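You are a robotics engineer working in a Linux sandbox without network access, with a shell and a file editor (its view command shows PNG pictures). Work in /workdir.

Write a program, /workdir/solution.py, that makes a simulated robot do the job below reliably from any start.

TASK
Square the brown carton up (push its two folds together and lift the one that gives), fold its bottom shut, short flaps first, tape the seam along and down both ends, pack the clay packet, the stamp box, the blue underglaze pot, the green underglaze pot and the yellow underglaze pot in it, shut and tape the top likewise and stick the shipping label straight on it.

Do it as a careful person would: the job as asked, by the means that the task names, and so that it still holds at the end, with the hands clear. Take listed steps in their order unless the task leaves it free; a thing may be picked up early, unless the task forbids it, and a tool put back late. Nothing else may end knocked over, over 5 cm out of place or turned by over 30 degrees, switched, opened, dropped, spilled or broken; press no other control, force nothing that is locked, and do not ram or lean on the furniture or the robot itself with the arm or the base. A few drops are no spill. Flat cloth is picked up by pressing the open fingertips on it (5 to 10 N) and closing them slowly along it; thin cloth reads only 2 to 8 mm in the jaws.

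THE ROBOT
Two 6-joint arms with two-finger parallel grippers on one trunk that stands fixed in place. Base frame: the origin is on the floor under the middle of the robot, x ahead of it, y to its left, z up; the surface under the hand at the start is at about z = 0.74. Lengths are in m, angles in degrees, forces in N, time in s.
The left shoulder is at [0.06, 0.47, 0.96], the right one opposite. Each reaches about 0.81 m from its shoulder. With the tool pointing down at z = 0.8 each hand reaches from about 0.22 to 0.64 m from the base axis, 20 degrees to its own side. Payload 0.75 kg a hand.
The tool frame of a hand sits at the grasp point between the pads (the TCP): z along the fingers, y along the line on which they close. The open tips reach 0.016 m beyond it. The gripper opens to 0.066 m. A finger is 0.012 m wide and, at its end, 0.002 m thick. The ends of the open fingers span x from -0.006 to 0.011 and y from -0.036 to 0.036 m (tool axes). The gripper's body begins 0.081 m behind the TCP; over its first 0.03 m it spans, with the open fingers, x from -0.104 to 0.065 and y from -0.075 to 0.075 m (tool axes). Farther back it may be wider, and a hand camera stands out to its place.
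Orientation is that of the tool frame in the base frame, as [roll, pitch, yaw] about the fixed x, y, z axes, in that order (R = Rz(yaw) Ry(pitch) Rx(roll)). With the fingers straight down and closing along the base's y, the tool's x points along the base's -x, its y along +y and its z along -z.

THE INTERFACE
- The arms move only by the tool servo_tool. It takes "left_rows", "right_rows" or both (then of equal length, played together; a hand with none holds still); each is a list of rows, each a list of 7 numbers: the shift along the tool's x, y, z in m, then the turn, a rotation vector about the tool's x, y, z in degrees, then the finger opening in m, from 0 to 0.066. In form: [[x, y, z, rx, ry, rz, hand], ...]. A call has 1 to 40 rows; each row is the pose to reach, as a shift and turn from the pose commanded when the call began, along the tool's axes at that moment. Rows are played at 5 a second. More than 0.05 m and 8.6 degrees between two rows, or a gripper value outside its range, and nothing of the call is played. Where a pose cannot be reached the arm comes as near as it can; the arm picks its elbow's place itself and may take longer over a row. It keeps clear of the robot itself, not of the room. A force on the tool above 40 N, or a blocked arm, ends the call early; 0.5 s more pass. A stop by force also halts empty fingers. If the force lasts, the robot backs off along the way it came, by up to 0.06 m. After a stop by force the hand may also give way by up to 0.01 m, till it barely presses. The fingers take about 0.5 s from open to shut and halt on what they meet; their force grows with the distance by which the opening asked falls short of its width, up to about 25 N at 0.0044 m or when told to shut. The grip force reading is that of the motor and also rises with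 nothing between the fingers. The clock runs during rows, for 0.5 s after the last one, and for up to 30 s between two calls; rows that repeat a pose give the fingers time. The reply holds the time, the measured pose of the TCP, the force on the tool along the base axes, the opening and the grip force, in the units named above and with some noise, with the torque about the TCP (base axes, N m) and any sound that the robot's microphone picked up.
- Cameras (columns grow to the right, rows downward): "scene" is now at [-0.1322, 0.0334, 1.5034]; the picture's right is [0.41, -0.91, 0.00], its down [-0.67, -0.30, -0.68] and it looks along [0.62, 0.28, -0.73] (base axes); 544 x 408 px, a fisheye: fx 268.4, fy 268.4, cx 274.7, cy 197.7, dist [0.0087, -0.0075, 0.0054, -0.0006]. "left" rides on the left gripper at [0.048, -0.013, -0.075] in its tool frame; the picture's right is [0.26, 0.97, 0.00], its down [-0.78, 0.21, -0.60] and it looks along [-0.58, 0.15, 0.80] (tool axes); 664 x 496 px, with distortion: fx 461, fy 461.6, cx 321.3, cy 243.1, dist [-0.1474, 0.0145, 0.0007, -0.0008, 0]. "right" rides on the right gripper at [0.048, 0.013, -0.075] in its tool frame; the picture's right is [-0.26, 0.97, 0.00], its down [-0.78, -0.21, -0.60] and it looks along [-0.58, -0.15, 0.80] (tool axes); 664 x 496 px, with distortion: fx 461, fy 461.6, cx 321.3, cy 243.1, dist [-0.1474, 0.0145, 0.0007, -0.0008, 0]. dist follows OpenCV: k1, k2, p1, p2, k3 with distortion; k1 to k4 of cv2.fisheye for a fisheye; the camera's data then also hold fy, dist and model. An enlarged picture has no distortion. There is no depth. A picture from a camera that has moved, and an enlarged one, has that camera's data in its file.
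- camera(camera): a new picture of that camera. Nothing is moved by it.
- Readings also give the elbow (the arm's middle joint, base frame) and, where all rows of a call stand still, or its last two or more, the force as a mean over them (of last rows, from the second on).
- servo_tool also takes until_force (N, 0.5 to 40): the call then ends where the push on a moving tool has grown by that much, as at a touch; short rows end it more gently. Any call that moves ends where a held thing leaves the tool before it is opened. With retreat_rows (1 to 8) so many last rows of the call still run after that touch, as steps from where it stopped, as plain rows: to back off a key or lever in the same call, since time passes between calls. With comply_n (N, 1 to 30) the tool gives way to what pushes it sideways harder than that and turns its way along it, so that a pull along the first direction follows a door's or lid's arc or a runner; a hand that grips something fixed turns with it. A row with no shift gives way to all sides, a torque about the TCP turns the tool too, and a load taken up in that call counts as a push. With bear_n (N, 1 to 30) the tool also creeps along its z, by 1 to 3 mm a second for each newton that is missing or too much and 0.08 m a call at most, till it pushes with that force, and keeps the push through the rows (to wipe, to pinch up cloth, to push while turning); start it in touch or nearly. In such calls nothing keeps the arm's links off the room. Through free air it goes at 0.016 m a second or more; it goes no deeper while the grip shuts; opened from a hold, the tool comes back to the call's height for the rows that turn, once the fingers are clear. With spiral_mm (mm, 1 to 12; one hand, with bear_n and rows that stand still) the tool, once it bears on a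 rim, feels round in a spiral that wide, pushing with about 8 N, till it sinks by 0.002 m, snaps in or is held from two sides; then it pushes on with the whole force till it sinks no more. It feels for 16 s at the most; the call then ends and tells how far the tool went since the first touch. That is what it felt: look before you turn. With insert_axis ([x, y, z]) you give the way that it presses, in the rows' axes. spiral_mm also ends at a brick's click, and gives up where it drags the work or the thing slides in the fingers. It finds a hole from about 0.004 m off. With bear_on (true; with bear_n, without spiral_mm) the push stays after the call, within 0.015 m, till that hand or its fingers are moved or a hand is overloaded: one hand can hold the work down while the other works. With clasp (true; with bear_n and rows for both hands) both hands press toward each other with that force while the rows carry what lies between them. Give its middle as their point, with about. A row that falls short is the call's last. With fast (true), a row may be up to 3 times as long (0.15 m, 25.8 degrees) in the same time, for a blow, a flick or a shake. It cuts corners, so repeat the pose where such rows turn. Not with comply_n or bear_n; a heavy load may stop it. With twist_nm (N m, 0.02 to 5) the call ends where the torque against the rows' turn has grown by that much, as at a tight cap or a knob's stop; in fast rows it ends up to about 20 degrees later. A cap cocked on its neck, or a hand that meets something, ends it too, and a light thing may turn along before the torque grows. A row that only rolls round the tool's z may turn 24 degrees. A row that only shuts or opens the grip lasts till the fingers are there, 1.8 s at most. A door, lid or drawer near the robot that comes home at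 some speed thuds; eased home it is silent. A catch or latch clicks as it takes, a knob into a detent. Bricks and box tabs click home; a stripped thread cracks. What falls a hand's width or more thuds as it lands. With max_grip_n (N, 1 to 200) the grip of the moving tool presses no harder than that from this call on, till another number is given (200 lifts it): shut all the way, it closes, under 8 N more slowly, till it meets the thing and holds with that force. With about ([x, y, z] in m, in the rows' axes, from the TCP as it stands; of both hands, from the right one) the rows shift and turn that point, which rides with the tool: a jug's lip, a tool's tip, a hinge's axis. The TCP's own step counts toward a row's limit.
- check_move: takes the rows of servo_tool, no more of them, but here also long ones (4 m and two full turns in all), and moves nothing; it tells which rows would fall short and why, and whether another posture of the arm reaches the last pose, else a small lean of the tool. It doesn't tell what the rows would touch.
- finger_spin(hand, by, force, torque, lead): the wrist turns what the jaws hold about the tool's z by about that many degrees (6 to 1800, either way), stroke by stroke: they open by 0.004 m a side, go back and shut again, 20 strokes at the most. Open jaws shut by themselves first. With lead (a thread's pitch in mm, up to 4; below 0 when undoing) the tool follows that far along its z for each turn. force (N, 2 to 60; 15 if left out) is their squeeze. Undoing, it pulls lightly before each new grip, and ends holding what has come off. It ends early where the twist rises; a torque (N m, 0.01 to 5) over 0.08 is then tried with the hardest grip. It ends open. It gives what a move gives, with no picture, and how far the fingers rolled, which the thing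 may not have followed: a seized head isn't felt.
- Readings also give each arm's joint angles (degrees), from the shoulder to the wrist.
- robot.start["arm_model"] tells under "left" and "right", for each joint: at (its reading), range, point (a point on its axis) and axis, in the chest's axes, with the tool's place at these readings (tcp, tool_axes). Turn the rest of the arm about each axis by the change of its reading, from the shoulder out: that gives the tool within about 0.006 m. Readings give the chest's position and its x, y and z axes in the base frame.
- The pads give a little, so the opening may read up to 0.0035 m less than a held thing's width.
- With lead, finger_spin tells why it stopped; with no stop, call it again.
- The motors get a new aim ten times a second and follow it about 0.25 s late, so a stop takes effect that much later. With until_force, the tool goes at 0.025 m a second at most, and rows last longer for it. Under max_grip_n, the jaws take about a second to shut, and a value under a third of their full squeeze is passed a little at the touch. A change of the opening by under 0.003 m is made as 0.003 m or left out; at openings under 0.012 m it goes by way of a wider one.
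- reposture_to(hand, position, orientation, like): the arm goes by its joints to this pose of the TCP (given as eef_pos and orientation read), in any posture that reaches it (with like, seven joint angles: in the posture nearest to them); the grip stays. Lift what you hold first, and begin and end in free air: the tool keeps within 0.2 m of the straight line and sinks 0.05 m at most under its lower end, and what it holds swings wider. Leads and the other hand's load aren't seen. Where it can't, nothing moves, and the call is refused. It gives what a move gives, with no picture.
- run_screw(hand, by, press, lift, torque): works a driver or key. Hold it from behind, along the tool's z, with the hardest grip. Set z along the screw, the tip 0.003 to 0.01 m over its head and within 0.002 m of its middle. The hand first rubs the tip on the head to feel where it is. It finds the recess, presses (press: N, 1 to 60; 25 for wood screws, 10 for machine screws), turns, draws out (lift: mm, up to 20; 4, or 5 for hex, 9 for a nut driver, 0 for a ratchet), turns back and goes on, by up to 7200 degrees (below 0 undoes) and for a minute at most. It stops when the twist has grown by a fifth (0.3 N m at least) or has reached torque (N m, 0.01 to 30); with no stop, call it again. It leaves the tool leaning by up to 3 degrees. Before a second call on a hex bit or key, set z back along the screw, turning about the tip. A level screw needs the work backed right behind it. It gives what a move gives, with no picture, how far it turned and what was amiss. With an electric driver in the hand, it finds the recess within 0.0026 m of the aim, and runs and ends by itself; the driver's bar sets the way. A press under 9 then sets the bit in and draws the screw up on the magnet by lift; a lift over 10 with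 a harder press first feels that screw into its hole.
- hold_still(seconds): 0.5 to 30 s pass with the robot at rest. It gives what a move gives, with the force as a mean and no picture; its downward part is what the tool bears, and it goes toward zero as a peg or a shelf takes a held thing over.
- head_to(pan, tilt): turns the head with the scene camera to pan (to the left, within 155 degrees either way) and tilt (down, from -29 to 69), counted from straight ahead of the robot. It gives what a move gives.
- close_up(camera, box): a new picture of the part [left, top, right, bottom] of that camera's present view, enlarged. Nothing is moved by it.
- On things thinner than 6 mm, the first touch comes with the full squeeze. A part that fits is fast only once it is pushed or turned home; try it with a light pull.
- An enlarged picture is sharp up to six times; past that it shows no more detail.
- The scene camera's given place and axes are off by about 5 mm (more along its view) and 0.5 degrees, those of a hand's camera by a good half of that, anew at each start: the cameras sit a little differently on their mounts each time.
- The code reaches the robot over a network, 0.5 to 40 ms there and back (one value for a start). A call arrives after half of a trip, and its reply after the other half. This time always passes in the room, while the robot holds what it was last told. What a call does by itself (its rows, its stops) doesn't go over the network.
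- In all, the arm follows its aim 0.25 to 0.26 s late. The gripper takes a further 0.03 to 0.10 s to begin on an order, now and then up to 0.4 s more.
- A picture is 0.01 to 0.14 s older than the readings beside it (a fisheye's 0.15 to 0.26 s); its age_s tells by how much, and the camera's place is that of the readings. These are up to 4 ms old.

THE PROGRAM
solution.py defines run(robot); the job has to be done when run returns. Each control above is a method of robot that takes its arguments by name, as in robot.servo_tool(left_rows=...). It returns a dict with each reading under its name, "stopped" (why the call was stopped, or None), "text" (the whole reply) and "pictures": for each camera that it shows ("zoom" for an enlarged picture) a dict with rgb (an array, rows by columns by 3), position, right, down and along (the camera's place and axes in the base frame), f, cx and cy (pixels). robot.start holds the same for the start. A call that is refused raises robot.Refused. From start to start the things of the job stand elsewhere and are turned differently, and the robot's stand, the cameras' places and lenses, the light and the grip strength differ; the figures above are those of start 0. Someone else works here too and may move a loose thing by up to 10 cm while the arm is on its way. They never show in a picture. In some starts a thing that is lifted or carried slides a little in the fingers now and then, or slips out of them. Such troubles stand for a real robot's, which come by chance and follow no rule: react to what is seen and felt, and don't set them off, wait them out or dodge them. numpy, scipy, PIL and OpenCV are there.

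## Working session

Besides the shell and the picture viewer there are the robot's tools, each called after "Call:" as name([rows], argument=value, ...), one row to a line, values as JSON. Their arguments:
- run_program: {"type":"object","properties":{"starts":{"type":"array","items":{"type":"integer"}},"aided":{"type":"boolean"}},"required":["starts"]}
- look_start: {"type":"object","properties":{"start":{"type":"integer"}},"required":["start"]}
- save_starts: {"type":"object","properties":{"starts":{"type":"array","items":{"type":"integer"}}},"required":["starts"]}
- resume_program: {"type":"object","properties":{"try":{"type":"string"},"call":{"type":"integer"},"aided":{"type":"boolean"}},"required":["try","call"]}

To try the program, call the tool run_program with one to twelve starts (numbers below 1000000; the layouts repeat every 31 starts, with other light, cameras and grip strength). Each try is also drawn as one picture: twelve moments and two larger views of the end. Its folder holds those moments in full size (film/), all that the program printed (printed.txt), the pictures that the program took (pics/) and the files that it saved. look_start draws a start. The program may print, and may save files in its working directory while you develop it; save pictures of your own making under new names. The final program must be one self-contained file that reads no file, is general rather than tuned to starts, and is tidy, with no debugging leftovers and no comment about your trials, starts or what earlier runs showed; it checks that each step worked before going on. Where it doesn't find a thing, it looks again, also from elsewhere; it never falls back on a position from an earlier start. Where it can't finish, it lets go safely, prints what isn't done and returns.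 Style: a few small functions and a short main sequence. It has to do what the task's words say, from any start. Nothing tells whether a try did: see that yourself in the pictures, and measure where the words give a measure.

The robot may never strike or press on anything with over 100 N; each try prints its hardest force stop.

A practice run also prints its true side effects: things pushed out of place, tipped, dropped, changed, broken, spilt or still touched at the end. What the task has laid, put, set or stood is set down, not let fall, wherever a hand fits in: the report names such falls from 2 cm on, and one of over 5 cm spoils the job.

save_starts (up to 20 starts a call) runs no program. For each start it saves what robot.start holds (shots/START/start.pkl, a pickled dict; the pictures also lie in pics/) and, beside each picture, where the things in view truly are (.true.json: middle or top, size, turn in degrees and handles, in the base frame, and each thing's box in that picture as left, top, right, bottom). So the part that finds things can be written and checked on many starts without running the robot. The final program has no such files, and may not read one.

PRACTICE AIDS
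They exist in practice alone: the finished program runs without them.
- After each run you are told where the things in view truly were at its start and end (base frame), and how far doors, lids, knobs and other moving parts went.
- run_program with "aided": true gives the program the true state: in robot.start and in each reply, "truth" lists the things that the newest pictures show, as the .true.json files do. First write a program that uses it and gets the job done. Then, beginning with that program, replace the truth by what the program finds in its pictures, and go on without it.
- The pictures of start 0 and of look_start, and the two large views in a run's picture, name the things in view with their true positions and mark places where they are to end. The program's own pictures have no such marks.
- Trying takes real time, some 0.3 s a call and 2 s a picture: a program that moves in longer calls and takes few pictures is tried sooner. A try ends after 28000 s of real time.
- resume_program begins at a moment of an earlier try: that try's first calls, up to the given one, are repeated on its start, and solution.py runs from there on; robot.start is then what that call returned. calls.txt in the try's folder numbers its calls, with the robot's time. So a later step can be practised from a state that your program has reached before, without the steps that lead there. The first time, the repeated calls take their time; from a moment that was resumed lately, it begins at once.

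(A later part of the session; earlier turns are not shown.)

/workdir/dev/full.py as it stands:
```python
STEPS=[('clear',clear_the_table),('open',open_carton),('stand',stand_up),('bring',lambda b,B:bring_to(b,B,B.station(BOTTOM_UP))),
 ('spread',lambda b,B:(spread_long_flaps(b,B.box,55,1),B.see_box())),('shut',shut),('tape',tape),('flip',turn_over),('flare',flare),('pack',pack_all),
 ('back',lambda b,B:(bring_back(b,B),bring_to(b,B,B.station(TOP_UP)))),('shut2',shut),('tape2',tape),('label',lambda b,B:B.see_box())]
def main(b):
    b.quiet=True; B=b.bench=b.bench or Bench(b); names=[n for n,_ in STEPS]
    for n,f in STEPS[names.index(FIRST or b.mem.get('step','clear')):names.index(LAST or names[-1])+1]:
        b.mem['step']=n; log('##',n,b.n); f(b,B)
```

```bash
cd /workdir; ls; ls dev; wc -l dev/p?_*.py dev/full.py dev/dbg.py
```

```text
__pycache__
dev
pics
runs
shots
solution.py
start0
tmp
all.py
b.sh
dbg.py
e1.py
e10.py
e11.py
e12.py
e13.py
e14.py
e15.py
e16.py
e17.py
e18.py
e19.py
e2.py
e3.py
e4.py
e5.py
e6.py
e7.py
e8.py
e9.py
f.sh
full.py
gunlib.py
k.sh
l.sh
lib.py
m.py
mock.py
mockx.py
old
p0_base.py
p1_sight.py
p2_flat.py
p2_moves.py
p3_flaps.py
p4_tape.py
p5_items.py
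x10.py
x10_ok.py
  346 dev/p0_base.py
  313 dev/p1_sight.py
  167 dev/p2_flat.py
   92 dev/p2_moves.py
   98 dev/p3_flaps.py
  185 dev/p4_tape.py
  183 dev/p5_items.py
    7 dev/full.py
  121 dev/dbg.py
 1512 total
```

```bash
cd /workdir; cat dev/p0_base.py
```

```text
from collections import namedtuple
from functools import partial
from itertools import chain, product

import cv2
import numpy as np
from scipy.optimize import least_squares
from scipy.spatial.transform import Rotation

TABLE = 0.74
X, Y, Z = np.eye(3)
ZERO = np.zeros(3)


class Failure(Exception):
    """A step did not work."""


# ---------------------------------------------------------------- geometry

def vec(*values):
    return np.array(values, float)


def norm(v):
    return float(np.linalg.norm(v))


def unit(v):
    return np.asarray(v, float) / norm(v)


def cos(degrees):
    return np.cos(np.radians(degrees))


def sin(degrees):
    return np.sin(np.radians(degrees))


def wrap(degrees, period=360):
    return (degrees + period / 2) % period - period / 2


def heading(degrees):
    return vec(cos(degrees), sin(degrees), 0)


def azimuth(v):
    return float(np.degrees(np.arctan2(v[1], v[0])))


def level(p, z=0.0):
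    return vec(p[0], p[1], z)


def turned(rotvec):
    return Rotation.from_rotvec(rotvec, degrees=True).as_matrix()


def rot(axis, degrees):
    return turned(unit(axis) * degrees)


def rotvec(R):
    return Rotation.from_matrix(R).as_rotvec(degrees=True)


def frame(z, y=None, x=None):
    """Tool axes with the fingers along z, and y or x as near as can be to the one given."""
    z = unit(z)
    y = unit(np.cross(z, x) if y is None else y - np.dot(y, z) * z)
    return np.column_stack([np.cross(y, z), y, z])


def sloped(direction, degrees):
    """A level direction, tipped down."""
    return direction * cos(degrees) - Z * sin(degrees)


DOWN = frame(-Z, Y)


# ---------------------------------------------------------------- arms

UPPER_ARM, FOREARM, HAND, BEND = 0.3058, 0.3, 0.1997, 11.27
TIP, OPEN, REACH = 0.016, 0.066, 0.58
JOINT_RANGE = np.array([[-172, 172], [-100, 68], [5, 175], [-172, 172], [-102, 124], [-172, 172]])
STIFFNESS = vec(75, 230, 160, 100, 170, 12)
FRICTION = vec(0.25, 0.5, 0.38, 0.14, 0.12, 0.38)
SAG = vec(0, 0.4, 0.1, 0, 0, 0)

# A waypoint: place, axes, opening, and the force that the hand is to exert. None keeps what was.
Way = namedtuple('Way', 'p R grip push', defaults=(None,) * 4)


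class Arm:
    """The readings, the aim and the kinematics of one arm."""

    def __init__(self, side, reply):
        self.side, self.sign = side, 1 if side == 'left' else -1
        self.shoulder = vec(0.06, 0.47 * self.sign, 0.96)
        self.hold(0, ZERO, ZERO)
        self.read(reply)
        self.aim_here(min(self.width, OPEN))

    def read(self, reply):
        key = self.side + '_'
        if key + 'eef_pos' in reply:
            self.p = np.array(reply[key + 'eef_pos'])
            self.R = Rotation.from_euler('xyz', reply[key + 'orientation'], degrees=True).as_matrix()
            self.force = np.array(reply[key + 'contact_force'])
            self.width = reply[key + 'width']
            self.q = np.array(reply[key + 'joint angles'])[[0, 1, 3, 4, 5, 6]]

    def hold(self, weight, middle, lever):
        """The weight in the hand, its middle and the point that pushes (tool axes)."""
        self.weight, self.middle, self.lever = weight, middle, lever

    def aim_here(self, grip):
        self.goal = Way(self.p, self.R, grip, ZERO)
        self.command = (self.p, self.R)
        self.goal_q, self.slack = self.q, np.zeros(6)

    def chain(self, q):
        """The tool's place and axes, the joints' axes and a point on each."""
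        base = rot(Z, -self.sign * q[0])
        elbow = self.shoulder + base @ rot(Y, q[1] + BEND) @ Z * UPPER_ARM
        fore = base @ rot(Y, q[1] + q[2])
        wrist = elbow + fore @ Z * FOREARM
        roll = fore @ rot(Z, -self.sign * q[3])
        R = roll @ rot(Y, q[4]) @ rot(Z, -self.sign * q[5])
        axes = [-self.sign * Z, base @ Y, base @ Y, -self.sign * fore @ Z, roll @ Y, -self.sign * R @ Z]
        return wrist + R @ Z * HAND, R, np.array(axes), np.array([self.shoulder] * 2 + [elbow] + [wrist] * 3)

    def solve(self, p, R, near=None):
        """Joint angles for a pose (those nearest to near, else with the wrist bent down), or None."""
        w = p - R @ Z * HAND - self.shoulder
        d = norm(w)
        if not 0.1 < d < UPPER_ARM + FOREARM - 0.003:
            return None
        lean = np.degrees(np.arctan2(norm(w[:2]), w[2]))
        upper = lean - np.degrees(np.arccos((UPPER_ARM ** 2 + d * d - FOREARM ** 2) / (2 * UPPER_ARM * d))) - BEND
        fore = lean + np.degrees(np.arccos((FOREARM ** 2 + d * d - UPPER_ARM ** 2) / (2 * FOREARM * d)))
        M = (rot(Z, azimuth(w)) @ rot(Y, fore)).T @ R
        found = []
        for s in (1, -1):
            q = vec(-self.sign * azimuth(w), upper, fore - upper, -self.sign * azimuth(s * M[:, 2]),
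                    s * np.degrees(np.arccos(np.clip(M[2, 2], -1, 1))), -self.sign * azimuth(s * M[2] * (-1, 1, 1)))
            if np.all((q > JOINT_RANGE[:, 0]) & (q < JOINT_RANGE[:, 1])):
                found.append(q)
        if near is not None:
            found.sort(key=lambda q: norm(q - near))
        return found[0] if found else None

    def compensate(self, way):
        """The pose to command so that the soft joints come to rest at way and exert its push."""
        q = self.solve(way.p, way.R, self.goal_q)
        if q is None:
            return way.p, way.R
        self.slack = np.clip(self.slack + (q - self.goal_q) * 4, -FRICTION, FRICTION)
        self.goal_q = q
        _, _, axes, points = self.chain(q)
        torque = sum(np.sum(axes * np.cross(way.p + way.R @ at - points, force), axis=1)
                     for at, force in ((self.lever, way.push), (self.middle, Z * self.weight)))
        return self.chain(q + self.slack - SAG + np.degrees(torque / STIFFNESS))[:2]

    def trim(self, gain=0.8):
        """Take what the free arm misses its goal by as an offset of the command."""
        p, R = self.command
        self.command = (p + gain * (self.p - self.goal.p), turned(gain * rotvec(self.R @ self.goal.R.T)) @ R)

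    def tip(self):
        return self.p + self.R @ Z * TIP

    def reaches(self, way):
        """Whether the arm gets there at ease, with its wrist bent down."""
        if not 0.2 < norm(way.p - way.R @ Z * HAND - self.shoulder) < 0.594:
            return False
        q = self.solve(way.p, way.R)
        return q is not None and q[1] < 66.5 and 15 < q[4] < 118 and abs(q[5]) < 150

    def touch(self, point, R, grip=None, push=None):
        """The waypoint with the fingertips at point; the hand leans from R as far as its reach needs."""
        axis = np.cross(R @ Z, point - self.shoulder)
        for lean in range(45):
            leant = rot(axis, lean) @ R
            wrist = point - leant @ Z * (HAND + TIP) - self.shoulder
            if norm(wrist) < REACH + min(0, 0.15 * (wrist[2] + 0.03)):
                break
        return Way(point - leant @ Z * TIP, leant, grip, push)


def between(a, b, t):
    return Way(a.p + (b.p - a.p) * t, turned(rotvec(b.R @ a.R.T) * t) @ a.R, b.grip, a.push + (b.push - a.push) * t)


def at_tip(point, R, grip=None, push=None, across=0.0):
    """The waypoint that puts the fingertips (or the point across from their middle) at point."""
    return Way(point - R @ vec(0, across, TIP), R, grip, push)


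class Robot:
    """Both arms and the cameras."""

    def __init__(self, api):
        self.api = api
        self.left, self.right = Arm('left', api.start), Arm('right', api.start)
        self.arms = (self.left, self.right)
        self.scene, self.correction, self.heard = None, None, []

    def call(self, name, **arguments):
        reply = getattr(self.api, name)(**arguments)
        for arm in self.arms:
            arm.read(reply)
        self.heard += [sound for line in reply['text'].splitlines() if line.startswith('heard:') for sound in line[6:].replace(',', ' ').split()]
        return reply

    def move(self, paths, speed=0.08, turn=30, **options):
        """Play {arm: waypoints} together, waypoint by waypoint. False if the arms were stopped."""
        paths = {arm: [path] if isinstance(path, Way) else list(path) for arm, path in paths.items()}
        steps, last = [], {arm: arm.goal for arm in paths}
        for i in range(max(map(len, paths.values()))):
            ends = {arm: Way(*(old if new is None else new for new, old in zip(path[min(i, len(path) - 1)], last[arm])))
                    for arm, path in paths.items()}
            seconds = max(max(norm(ends[a].p - last[a].p) / speed, norm(rotvec(ends[a].R @ last[a].R.T)) / turn,
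                              norm(ends[a].push - last[a].push) / 15) for a in paths)
            count = max(1, int(np.ceil(seconds * 5 - 1e-6)))
            steps += [{a: between(last[a], ends[a], (k + 1) / count) for a in paths} for k in range(count)]
            last = ends
        while steps:
            part, steps = steps[:34], steps[34:]
            stopped = self.play(part, options)
            if stopped and ('held thing' not in stopped or any(arm.weight for arm in paths)):
                return False
            if stopped:
                steps = part[np.argmin([sum(norm(step[arm].p - arm.p) for arm in paths) for step in part]) + 1:] + steps
        return True

    def play(self, steps, options):
        tracks = {arm: [(*arm.compensate(step[arm]), step[arm].grip) for step in steps] for arm in steps[0]}
        gap = max(max(norm(t[0][0] - a.command[0]) / 0.045, norm(rotvec(t[0][1] @ a.command[1].T)) / 8)
                  for a, t in tracks.items())
        rows = {}
        for arm, track in tracks.items():
            p0, R0 = arm.command
            first = [(*between(Way(p0, R0, 0, ZERO), Way(*track[0][:2], 0, ZERO), k / np.ceil(gap))[:2], track[0][2])
                     for k in range(1, int(np.ceil(gap)))]
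            rows[arm.side + '_rows'] = [[*map(float, R0.T @ (p - p0)), *map(float, rotvec(R0.T @ R)), float(grip)]
                                        for p, R, grip in first + track]
        reply = self.call('servo_tool', **rows, **options)
        for arm, track in tracks.items():
            arm.goal, arm.command = steps[-1][arm], track[-1][:2]
            if reply['stopped']:
                arm.aim_here(arm.goal.grip)
        return reply['stopped']

    def fly(self, paths, speed=0.17, turn=36):
        """A move through free air."""
        if not self.move(paths, speed, turn):
            raise Failure('an arm met something on its way')
        for arm in paths:
            arm.trim()

    def swing(self, goals, speed=0.17):
        """Go to {arm: waypoint} by the joints."""
        ends = {arm: arm.solve(way.p, way.R) for arm, way in goals.items()}
        if any(q is None for q in ends.values()):
            raise Failure('a pose is out of reach')
        poses = {arm: [arm.chain(arm.goal_q + (q - arm.goal_q) * t)[:2] for t in np.linspace(0, 1, 201)]
                 for arm, q in ends.items()}
        pace = np.max([[max(norm(b[0] - a[0]) / speed, norm(rotvec(b[1] @ a[1].T)) / 36) for a, b in zip(ps, ps[1:])]
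                       for ps in poses.values()], axis=0).cumsum()
        marks = np.searchsorted(pace, np.linspace(0, pace[-1], int(pace[-1] * 5.5) + 2)[1:] - 1e-9) + 1
        self.fly({arm: [Way(*ps[k], goals[arm].grip, goals[arm].push) for k in marks] for arm, ps in poses.items()},
                 speed * 1.1, 39)

    def look(self, pan=-8, tilt=52):
        """Turn the head, and check its camera on the base plate."""
        self.call('head_to', pan=pan, tilt=tilt)
        picture = self.call('camera', camera='scene')['pictures']['scene']
        self.correction = calibration(picture)
        self.scene = corrected(picture, *self.correction)

    def picture(self, arm):
        return corrected(self.call('camera', camera=arm.side)['pictures'][arm.side], gains=self.correction[2])

    def zoom(self, point, radius):
        """An enlarged picture from the head's camera of what lies within radius of point."""
        u, v = project(self.scene, point)[0]
        half = radius / norm(point - self.scene['position']) * self.scene['f']
        height, width = self.scene['rgb'].shape[:2]
        box = [max(0, u - half), max(0, v - half), min(width - 1, u + half), min(height - 1, v + half)]
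        return corrected(self.call('close_up', camera='scene', box=[int(b) for b in box])['pictures']['zoom'], *self.correction)

    def rest(self, *arms):
        """Take these arms up and out of the way."""
        goals = {arm: Way(vec(0.3, 0.47 * arm.sign, 1.08), DOWN, OPEN, ZERO) for arm in arms}
        if all(norm(arm.goal.p - way.p) < 0.001 for arm, way in goals.items()):
            return
        low = [arm for arm in arms if arm.goal.p[2] < 1.0]
        if low:
            self.fly({arm: arm.touch(level(arm.tip(), min(1.02, arm.p[2] + 0.12)), arm.goal.R, None, ZERO) for arm in low})
        self.swing(goals)

    def find(self, name, finder, point, radius, free=()):
        """What finder makes of a picture round point; failing that, with the free arms away and the head turned."""
        for attempt in range(3):
            if attempt:
                if free:
                    self.rest(*free)
                self.look(-8 + 12 * (-1) ** attempt, 52 + 2 * attempt)
            found = finder(self.zoom(point, radius + 0.05 * attempt))
            if found:
                return found
        raise Failure(f'the {name} is not to be seen')


# ---------------------------------------------------------------- cameras

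def lens(picture):
    matrix = np.array([[picture['f'], 0, picture['cx']], [0, picture.get('fy', picture['f']), picture['cy']], [0, 0, 1]])
    axes = np.array([picture['right'], picture['down'], picture['along']], float)
    return matrix, np.array(picture.get('dist', np.zeros(5)), float), axes


def project(picture, points):
    matrix, dist, axes = lens(picture)
    q = (np.reshape(points, (-1, 3)) - picture['position']) @ axes.T
    flat = q[:, :2] / np.maximum(q[:, 2:], 1e-3)
    if picture.get('model') == 'fisheye':
        return cv2.fisheye.distortPoints(flat[:, None], matrix, dist)[:, 0]
    r2 = np.minimum(np.sum(flat ** 2, axis=1, keepdims=True), 2)
    return flat * (1 + dist[0] * r2 + dist[1] * r2 ** 2) * matrix.diagonal()[:2] + matrix[:2, 2]


def rays(picture, pixels):
    matrix, dist, axes = lens(picture)
    undistort = cv2.fisheye.undistortPoints if picture.get('model') == 'fisheye' else cv2.undistortPoints
    flat = undistort(np.array(pixels, float).reshape(-1, 1, 2), matrix, dist)[:, 0]
    return flat @ axes[:2] + axes[2]


def on_level(picture, pixels, z):
    d = rays(picture, pixels)
    return picture['position'] + d * ((z - picture['position'][2]) / d[:, 2:])
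```

```bash
cd /workdir; cat dev/p2_flat.py
```

```text
# ---------------------------------------------------------------- the lying carton

def together(steps):
    return {arm: [step[arm] for step in steps] for arm in steps[0]}


def on_flat(flat, spot):
    return level(flat.p + rot(Z, flat.yaw) @ spot, FLAT.points[0, 2])


def slide_flat(bot, flat, goal, spots):
    """Press the fingertips on {arm: spot of the carton} and slide it to goal."""
    def ways(share, force, rise=0.0):
        at = Place(flat.p + (goal.p - flat.p) * share, flat.yaw + (goal.yaw - flat.yaw) * share)
        return {arm: arm.touch(on_flat(at, spot) + Z * rise, frame(-Z, x=level(arm.shoulder - on_flat(at, spot))), 0.02, -Z * force)
                for arm, spot in spots.items()}

    bot.swing(ways(0, 0, 0.14))
    bot.fly(ways(0, 0, 0.025))
    bot.move(together([ways(share, 8) for share in np.linspace(0, 1, 9)]), 0.07)
    bot.fly(together([ways(1, 0), ways(1, 0, 0.14)]))


def bring_flat_in(bot, bench):
    """Slide the flat carton to where both hands reach its folds, clear of the feeder and the tape gun."""
    x = max(bench.near + 0.05, np.clip(bench.label.p[0] - 0.215, 0.335, max(0.38, bench.near + 0.07)))
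    hub = bench.gun.p + rot(Z, bench.gun.yaw) @ HUB
    goal = Place(vec(x, max(-0.13, hub[1] + 0.34, bench.gun.p[1] + 0.29), TABLE), -90)
    for _ in range(5):
        bot.rest(*bot.arms)
        flat = bench.see_flat()
        log(bot.n, 'flat', mm(flat.p - goal.p), round(flat.yaw))
        if abs(flat.p - goal.p)[0] < 0.015 and abs(flat.p - goal.p)[1] < 0.025 and abs(flat.yaw - goal.yaw) < 7:
            return

        def effort(arm, spot):
            points = [on_flat(at, spot) for at in (flat, goal)]
            return max(norm((p - arm.shoulder)[:2]) + (p[0] < bench.near + 0.02) for p in points)

        spots = {arm: min((vec(-x * arm.sign, y, 0) for x, y in product((0.14, 0.1), (-0.08, 0, 0.08))), key=lambda spot: effort(arm, spot))
                 for arm in bot.arms}
        if max(effort(*choice) for choice in spots.items()) < 0.67:
            slide_flat(bot, flat, goal, spots)
        else:
            slide_flat(bot, flat, goal._replace(yaw=flat.yaw), {bot.right: ZERO})
    raise Failure('the flat carton cannot be slid into place')


class Folds:
    """The poses of both hands on the lying carton: the left one stops the left fold, the right one takes the right fold round."""

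    def __init__(self, bot, tube):
        self.left, self.right, self.u = bot.left, bot.right, heading(tube.yaw)
        self.stop, self.foot = tube.p - self.u * 0.113 + Z * 0.002, tube.p + self.u * LENGTH / 2 + Z * BOARD

    def wall(self, angle, radius=WIDTH):
        return (self.u * cos(angle) + Z * sin(angle)) * radius

    def side_by_side(self, angle, push):
        R = frame(sloped(-self.u, 54), x=-Z)
        return at_tip(self.foot + self.wall(angle) + R @ X * 0.006, R, 0.05, push)

    def astride(self, angle, push):
        """The fold in the jaws, which open as it does."""
        slope, opening = np.interp(angle, (84, 100, 135), (42, 56, 68)), np.interp(angle, (42, 60, 88, 100), (0.022, 0.034, 0.054, OPEN))
        R, steep = frame(sloped(-self.u, slope), x=np.cross(self.u, Z)), max(angle, slope)
        depth = opening * cos(slope) / sin(steep) - BOARD / np.tan(np.radians(steep / 2))
        tip = self.foot + self.wall(angle) - self.wall(steep, depth) + self.wall(steep - 90, BOARD)
        return at_tip(tip, R, opening, push, across=-opening / 2 * np.sign(R[2, 1]))

    def ways(self, hold, angle, force=0, down=0, out=0, up=0):
        along = unit(self.u * LENGTH + self.wall(angle))
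        R = frame(sloped(self.u, np.interp(angle, (11, 43, 85), (65, 58, 43))), x=np.cross(self.u, Z))
        ways = {self.left: at_tip(self.stop, R, 0, self.u * force - Z * min(3, max(down, force / 6))), self.right: hold(angle, -along * force - Z * down)}
        return {arm: way._replace(p=way.p - self.u * out * arm.sign + Z * up) for arm, way in ways.items()}

    def felt(self, direction):
        """Take over from the hands where the flat carton's folds are in that direction."""
        missed = [direction * ((arm.p - way.p) @ direction) for arm, way in self.ways(self.side_by_side, 2).items()]
        self.stop, self.foot = self.stop + missed[0], self.foot + missed[1]


def lift_fold(bot, folds):
    """Push the folds together, with the fingertips on the table, and lift the right one."""
    ways = partial(folds.ways, folds.side_by_side)
    bot.swing(ways(2, out=0.03, up=0.12))
    bot.fly(ways(2, out=0.025, up=0.025), 0.1)
    bot.move(ways(2, 0, 3, out=0.025, up=-0.002), 0.04)
    log('   down', *bot.arms)
    folds.felt(Z)
    bot.move(ways(2, 7, 2), 0.04)
    folds.felt(folds.u)
    bot.move(ways(2, 18, 2), 0.04)
    log('   push', *bot.arms); bot.angles()
    bot.move(together([ways(*pose) for pose in ((7, 18), (13, 16), (25, 11), (45, 7), (62, 5), (82, 4))]), 0.05)
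    log('   82', *bot.arms); bot.angles()
    bot.call('hold_still', seconds=2)
    bot.fly(together([ways(60, out=0.04, up=0.01), ways(60, out=0.07, up=0.13)]), 0.1)


def overfold(bot, folds, start, seconds):
    """Take the lifted fold and press the carton over as far as it goes, so that it springs back to square."""
    left, right = bot.arms
    ways = partial(folds.ways, folds.astride)

    def wide(pose):
        return {left: pose[left], right: pose[right]._replace(grip=OPEN)}

    bot.swing(wide(ways(start, out=0.04, up=0.13)))
    bot.fly(wide(ways(start, out=0.035, up=0.02)), 0.1)
    bot.move(together([{left: ways(start, out=0.015)[left], right: wide(ways(start))[right]}] + [ways(start, force) for force in (0, 1, 2, 3)]), 0.04)
    log('   astride', left, right); bot.angles()
    for part in (np.linspace(start, 60, 4), (70, 80), (88, 96)):
        bot.move(together([ways(angle, 4, np.interp(angle, (84, 96), (0, 7))) for angle in part]), 0.05)
        log('  ', part[-1], left, right); bot.angles()
    bot.zoom(folds.foot + Z * .1, .22)
    bot.move({left: ways(96, out=0.05)[left], right: folds.astride(99, -folds.u * 2 - Z * 9)}, 0.08)
    bot.angles()
    bot.move({left: ways(96, out=0.15, up=0.1)[left], right: [folds.astride(angle, -folds.u * 2 - Z * down) for angle, down in ((101, 8), (110, 5), (122, 3), (135, 3))]}, 0.08)
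    bot.angles()
    bot.move({right: Way(push=-Z * 14)})
    log('   135', right); bot.angles()
    bot.call('hold_still', seconds=seconds)
    bot.angles()
    bot.move({right: [folds.astride(angle, -Z * down) for angle, down in ((133, 3), (120, 2), (108, 2), (98, 1))]
              + [wide(ways(98, out=0.02 + gap, up=gap))[right] for gap in (0.015, 0.08)]}, 0.07)


def open_carton(bot, bench):
    """Lift the fold, and fold the carton over till it stays square by itself."""
    for attempt in range(2):
        if not bench.tube or bench.tube.angle < 18:
            bring_flat_in(bot, bench)
            bench.tube = Tube(bench.flat.p - heading(bench.flat.yaw) * WIDTH / 2, bench.flat.yaw, 32)
            lift_fold(bot, Folds(bot, bench.tube))
        else:
            overfold(bot, Folds(bot, bench.tube), bench.tube.angle, 5)
        if bench.see_tube().angle > 82:
            return
    raise Failure('the carton does not open')


def stand_up(bot, bench):
    """Pinch the upper bottom flap and tip the carton over its far end, so that it stands bottom up at the station."""
    right, tube, goal, depth = bot.right, bench.tube, bench.station(BOTTOM_UP), WIDTH + 0.005

    def way(edge, yaw, tilt, slope, grip=0, out=ZERO):
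        ahead = heading(yaw + 90)
        hinge = edge - sloped(ahead, tilt) * 0.187 + sloped(ahead, tilt - 90) * depth
        return Way(hinge - sloped(ahead, slope) * 0.05 + out, frame(sloped(ahead, slope), x=heading(yaw)), grip)

    ahead, yaw = heading(tube.yaw + 90), azimuth(-goal.t)
    start, end = tube.p + ahead * 0.131, level(goal.top - goal.s * depth / 2, TABLE)
    before = way(start, tube.yaw, 0, 25, OPEN, -sloped(ahead, 25) * 0.06 - Z * 0.035)
    bot.swing({right: before._replace(p=before.p + Z * 0.1)})
    bot.fly({right: before}, 0.1)
    bot.move({right: [way(start, tube.yaw, 0, 25, grip, -Z * down) for grip, down in ((OPEN, 0.018), (0.04, 0.01), (0.02, 0), (0, 0), (0, 0), (0, 0), (0, 0))]}, 0.05)
    log('   pinch', right); bot.angles()
    bot.move({right: [way(start, tube.yaw, 15, 40), way((start + end) / 2, (tube.yaw + yaw) / 2, 24, 52), way(end, yaw + 2, 26, 52), way(end, yaw, 27, 52)]})
    bot.angles()
    bot.move({right: [way(end, yaw, tilt, slope, 0, -Z * down) for tilt, slope, down in
                      ((35, 54, 0.007), (45, 58, 0.009), (60, 62, 0.009), (75, 63, 0.006), (90, 64, 0))]})
    bot.move({right: [Way(grip=0.04), Way()]})
    bot.fly({right: Way(right.goal.p - right.goal.R @ Z * 0.09)})
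    bench.box = goal
```

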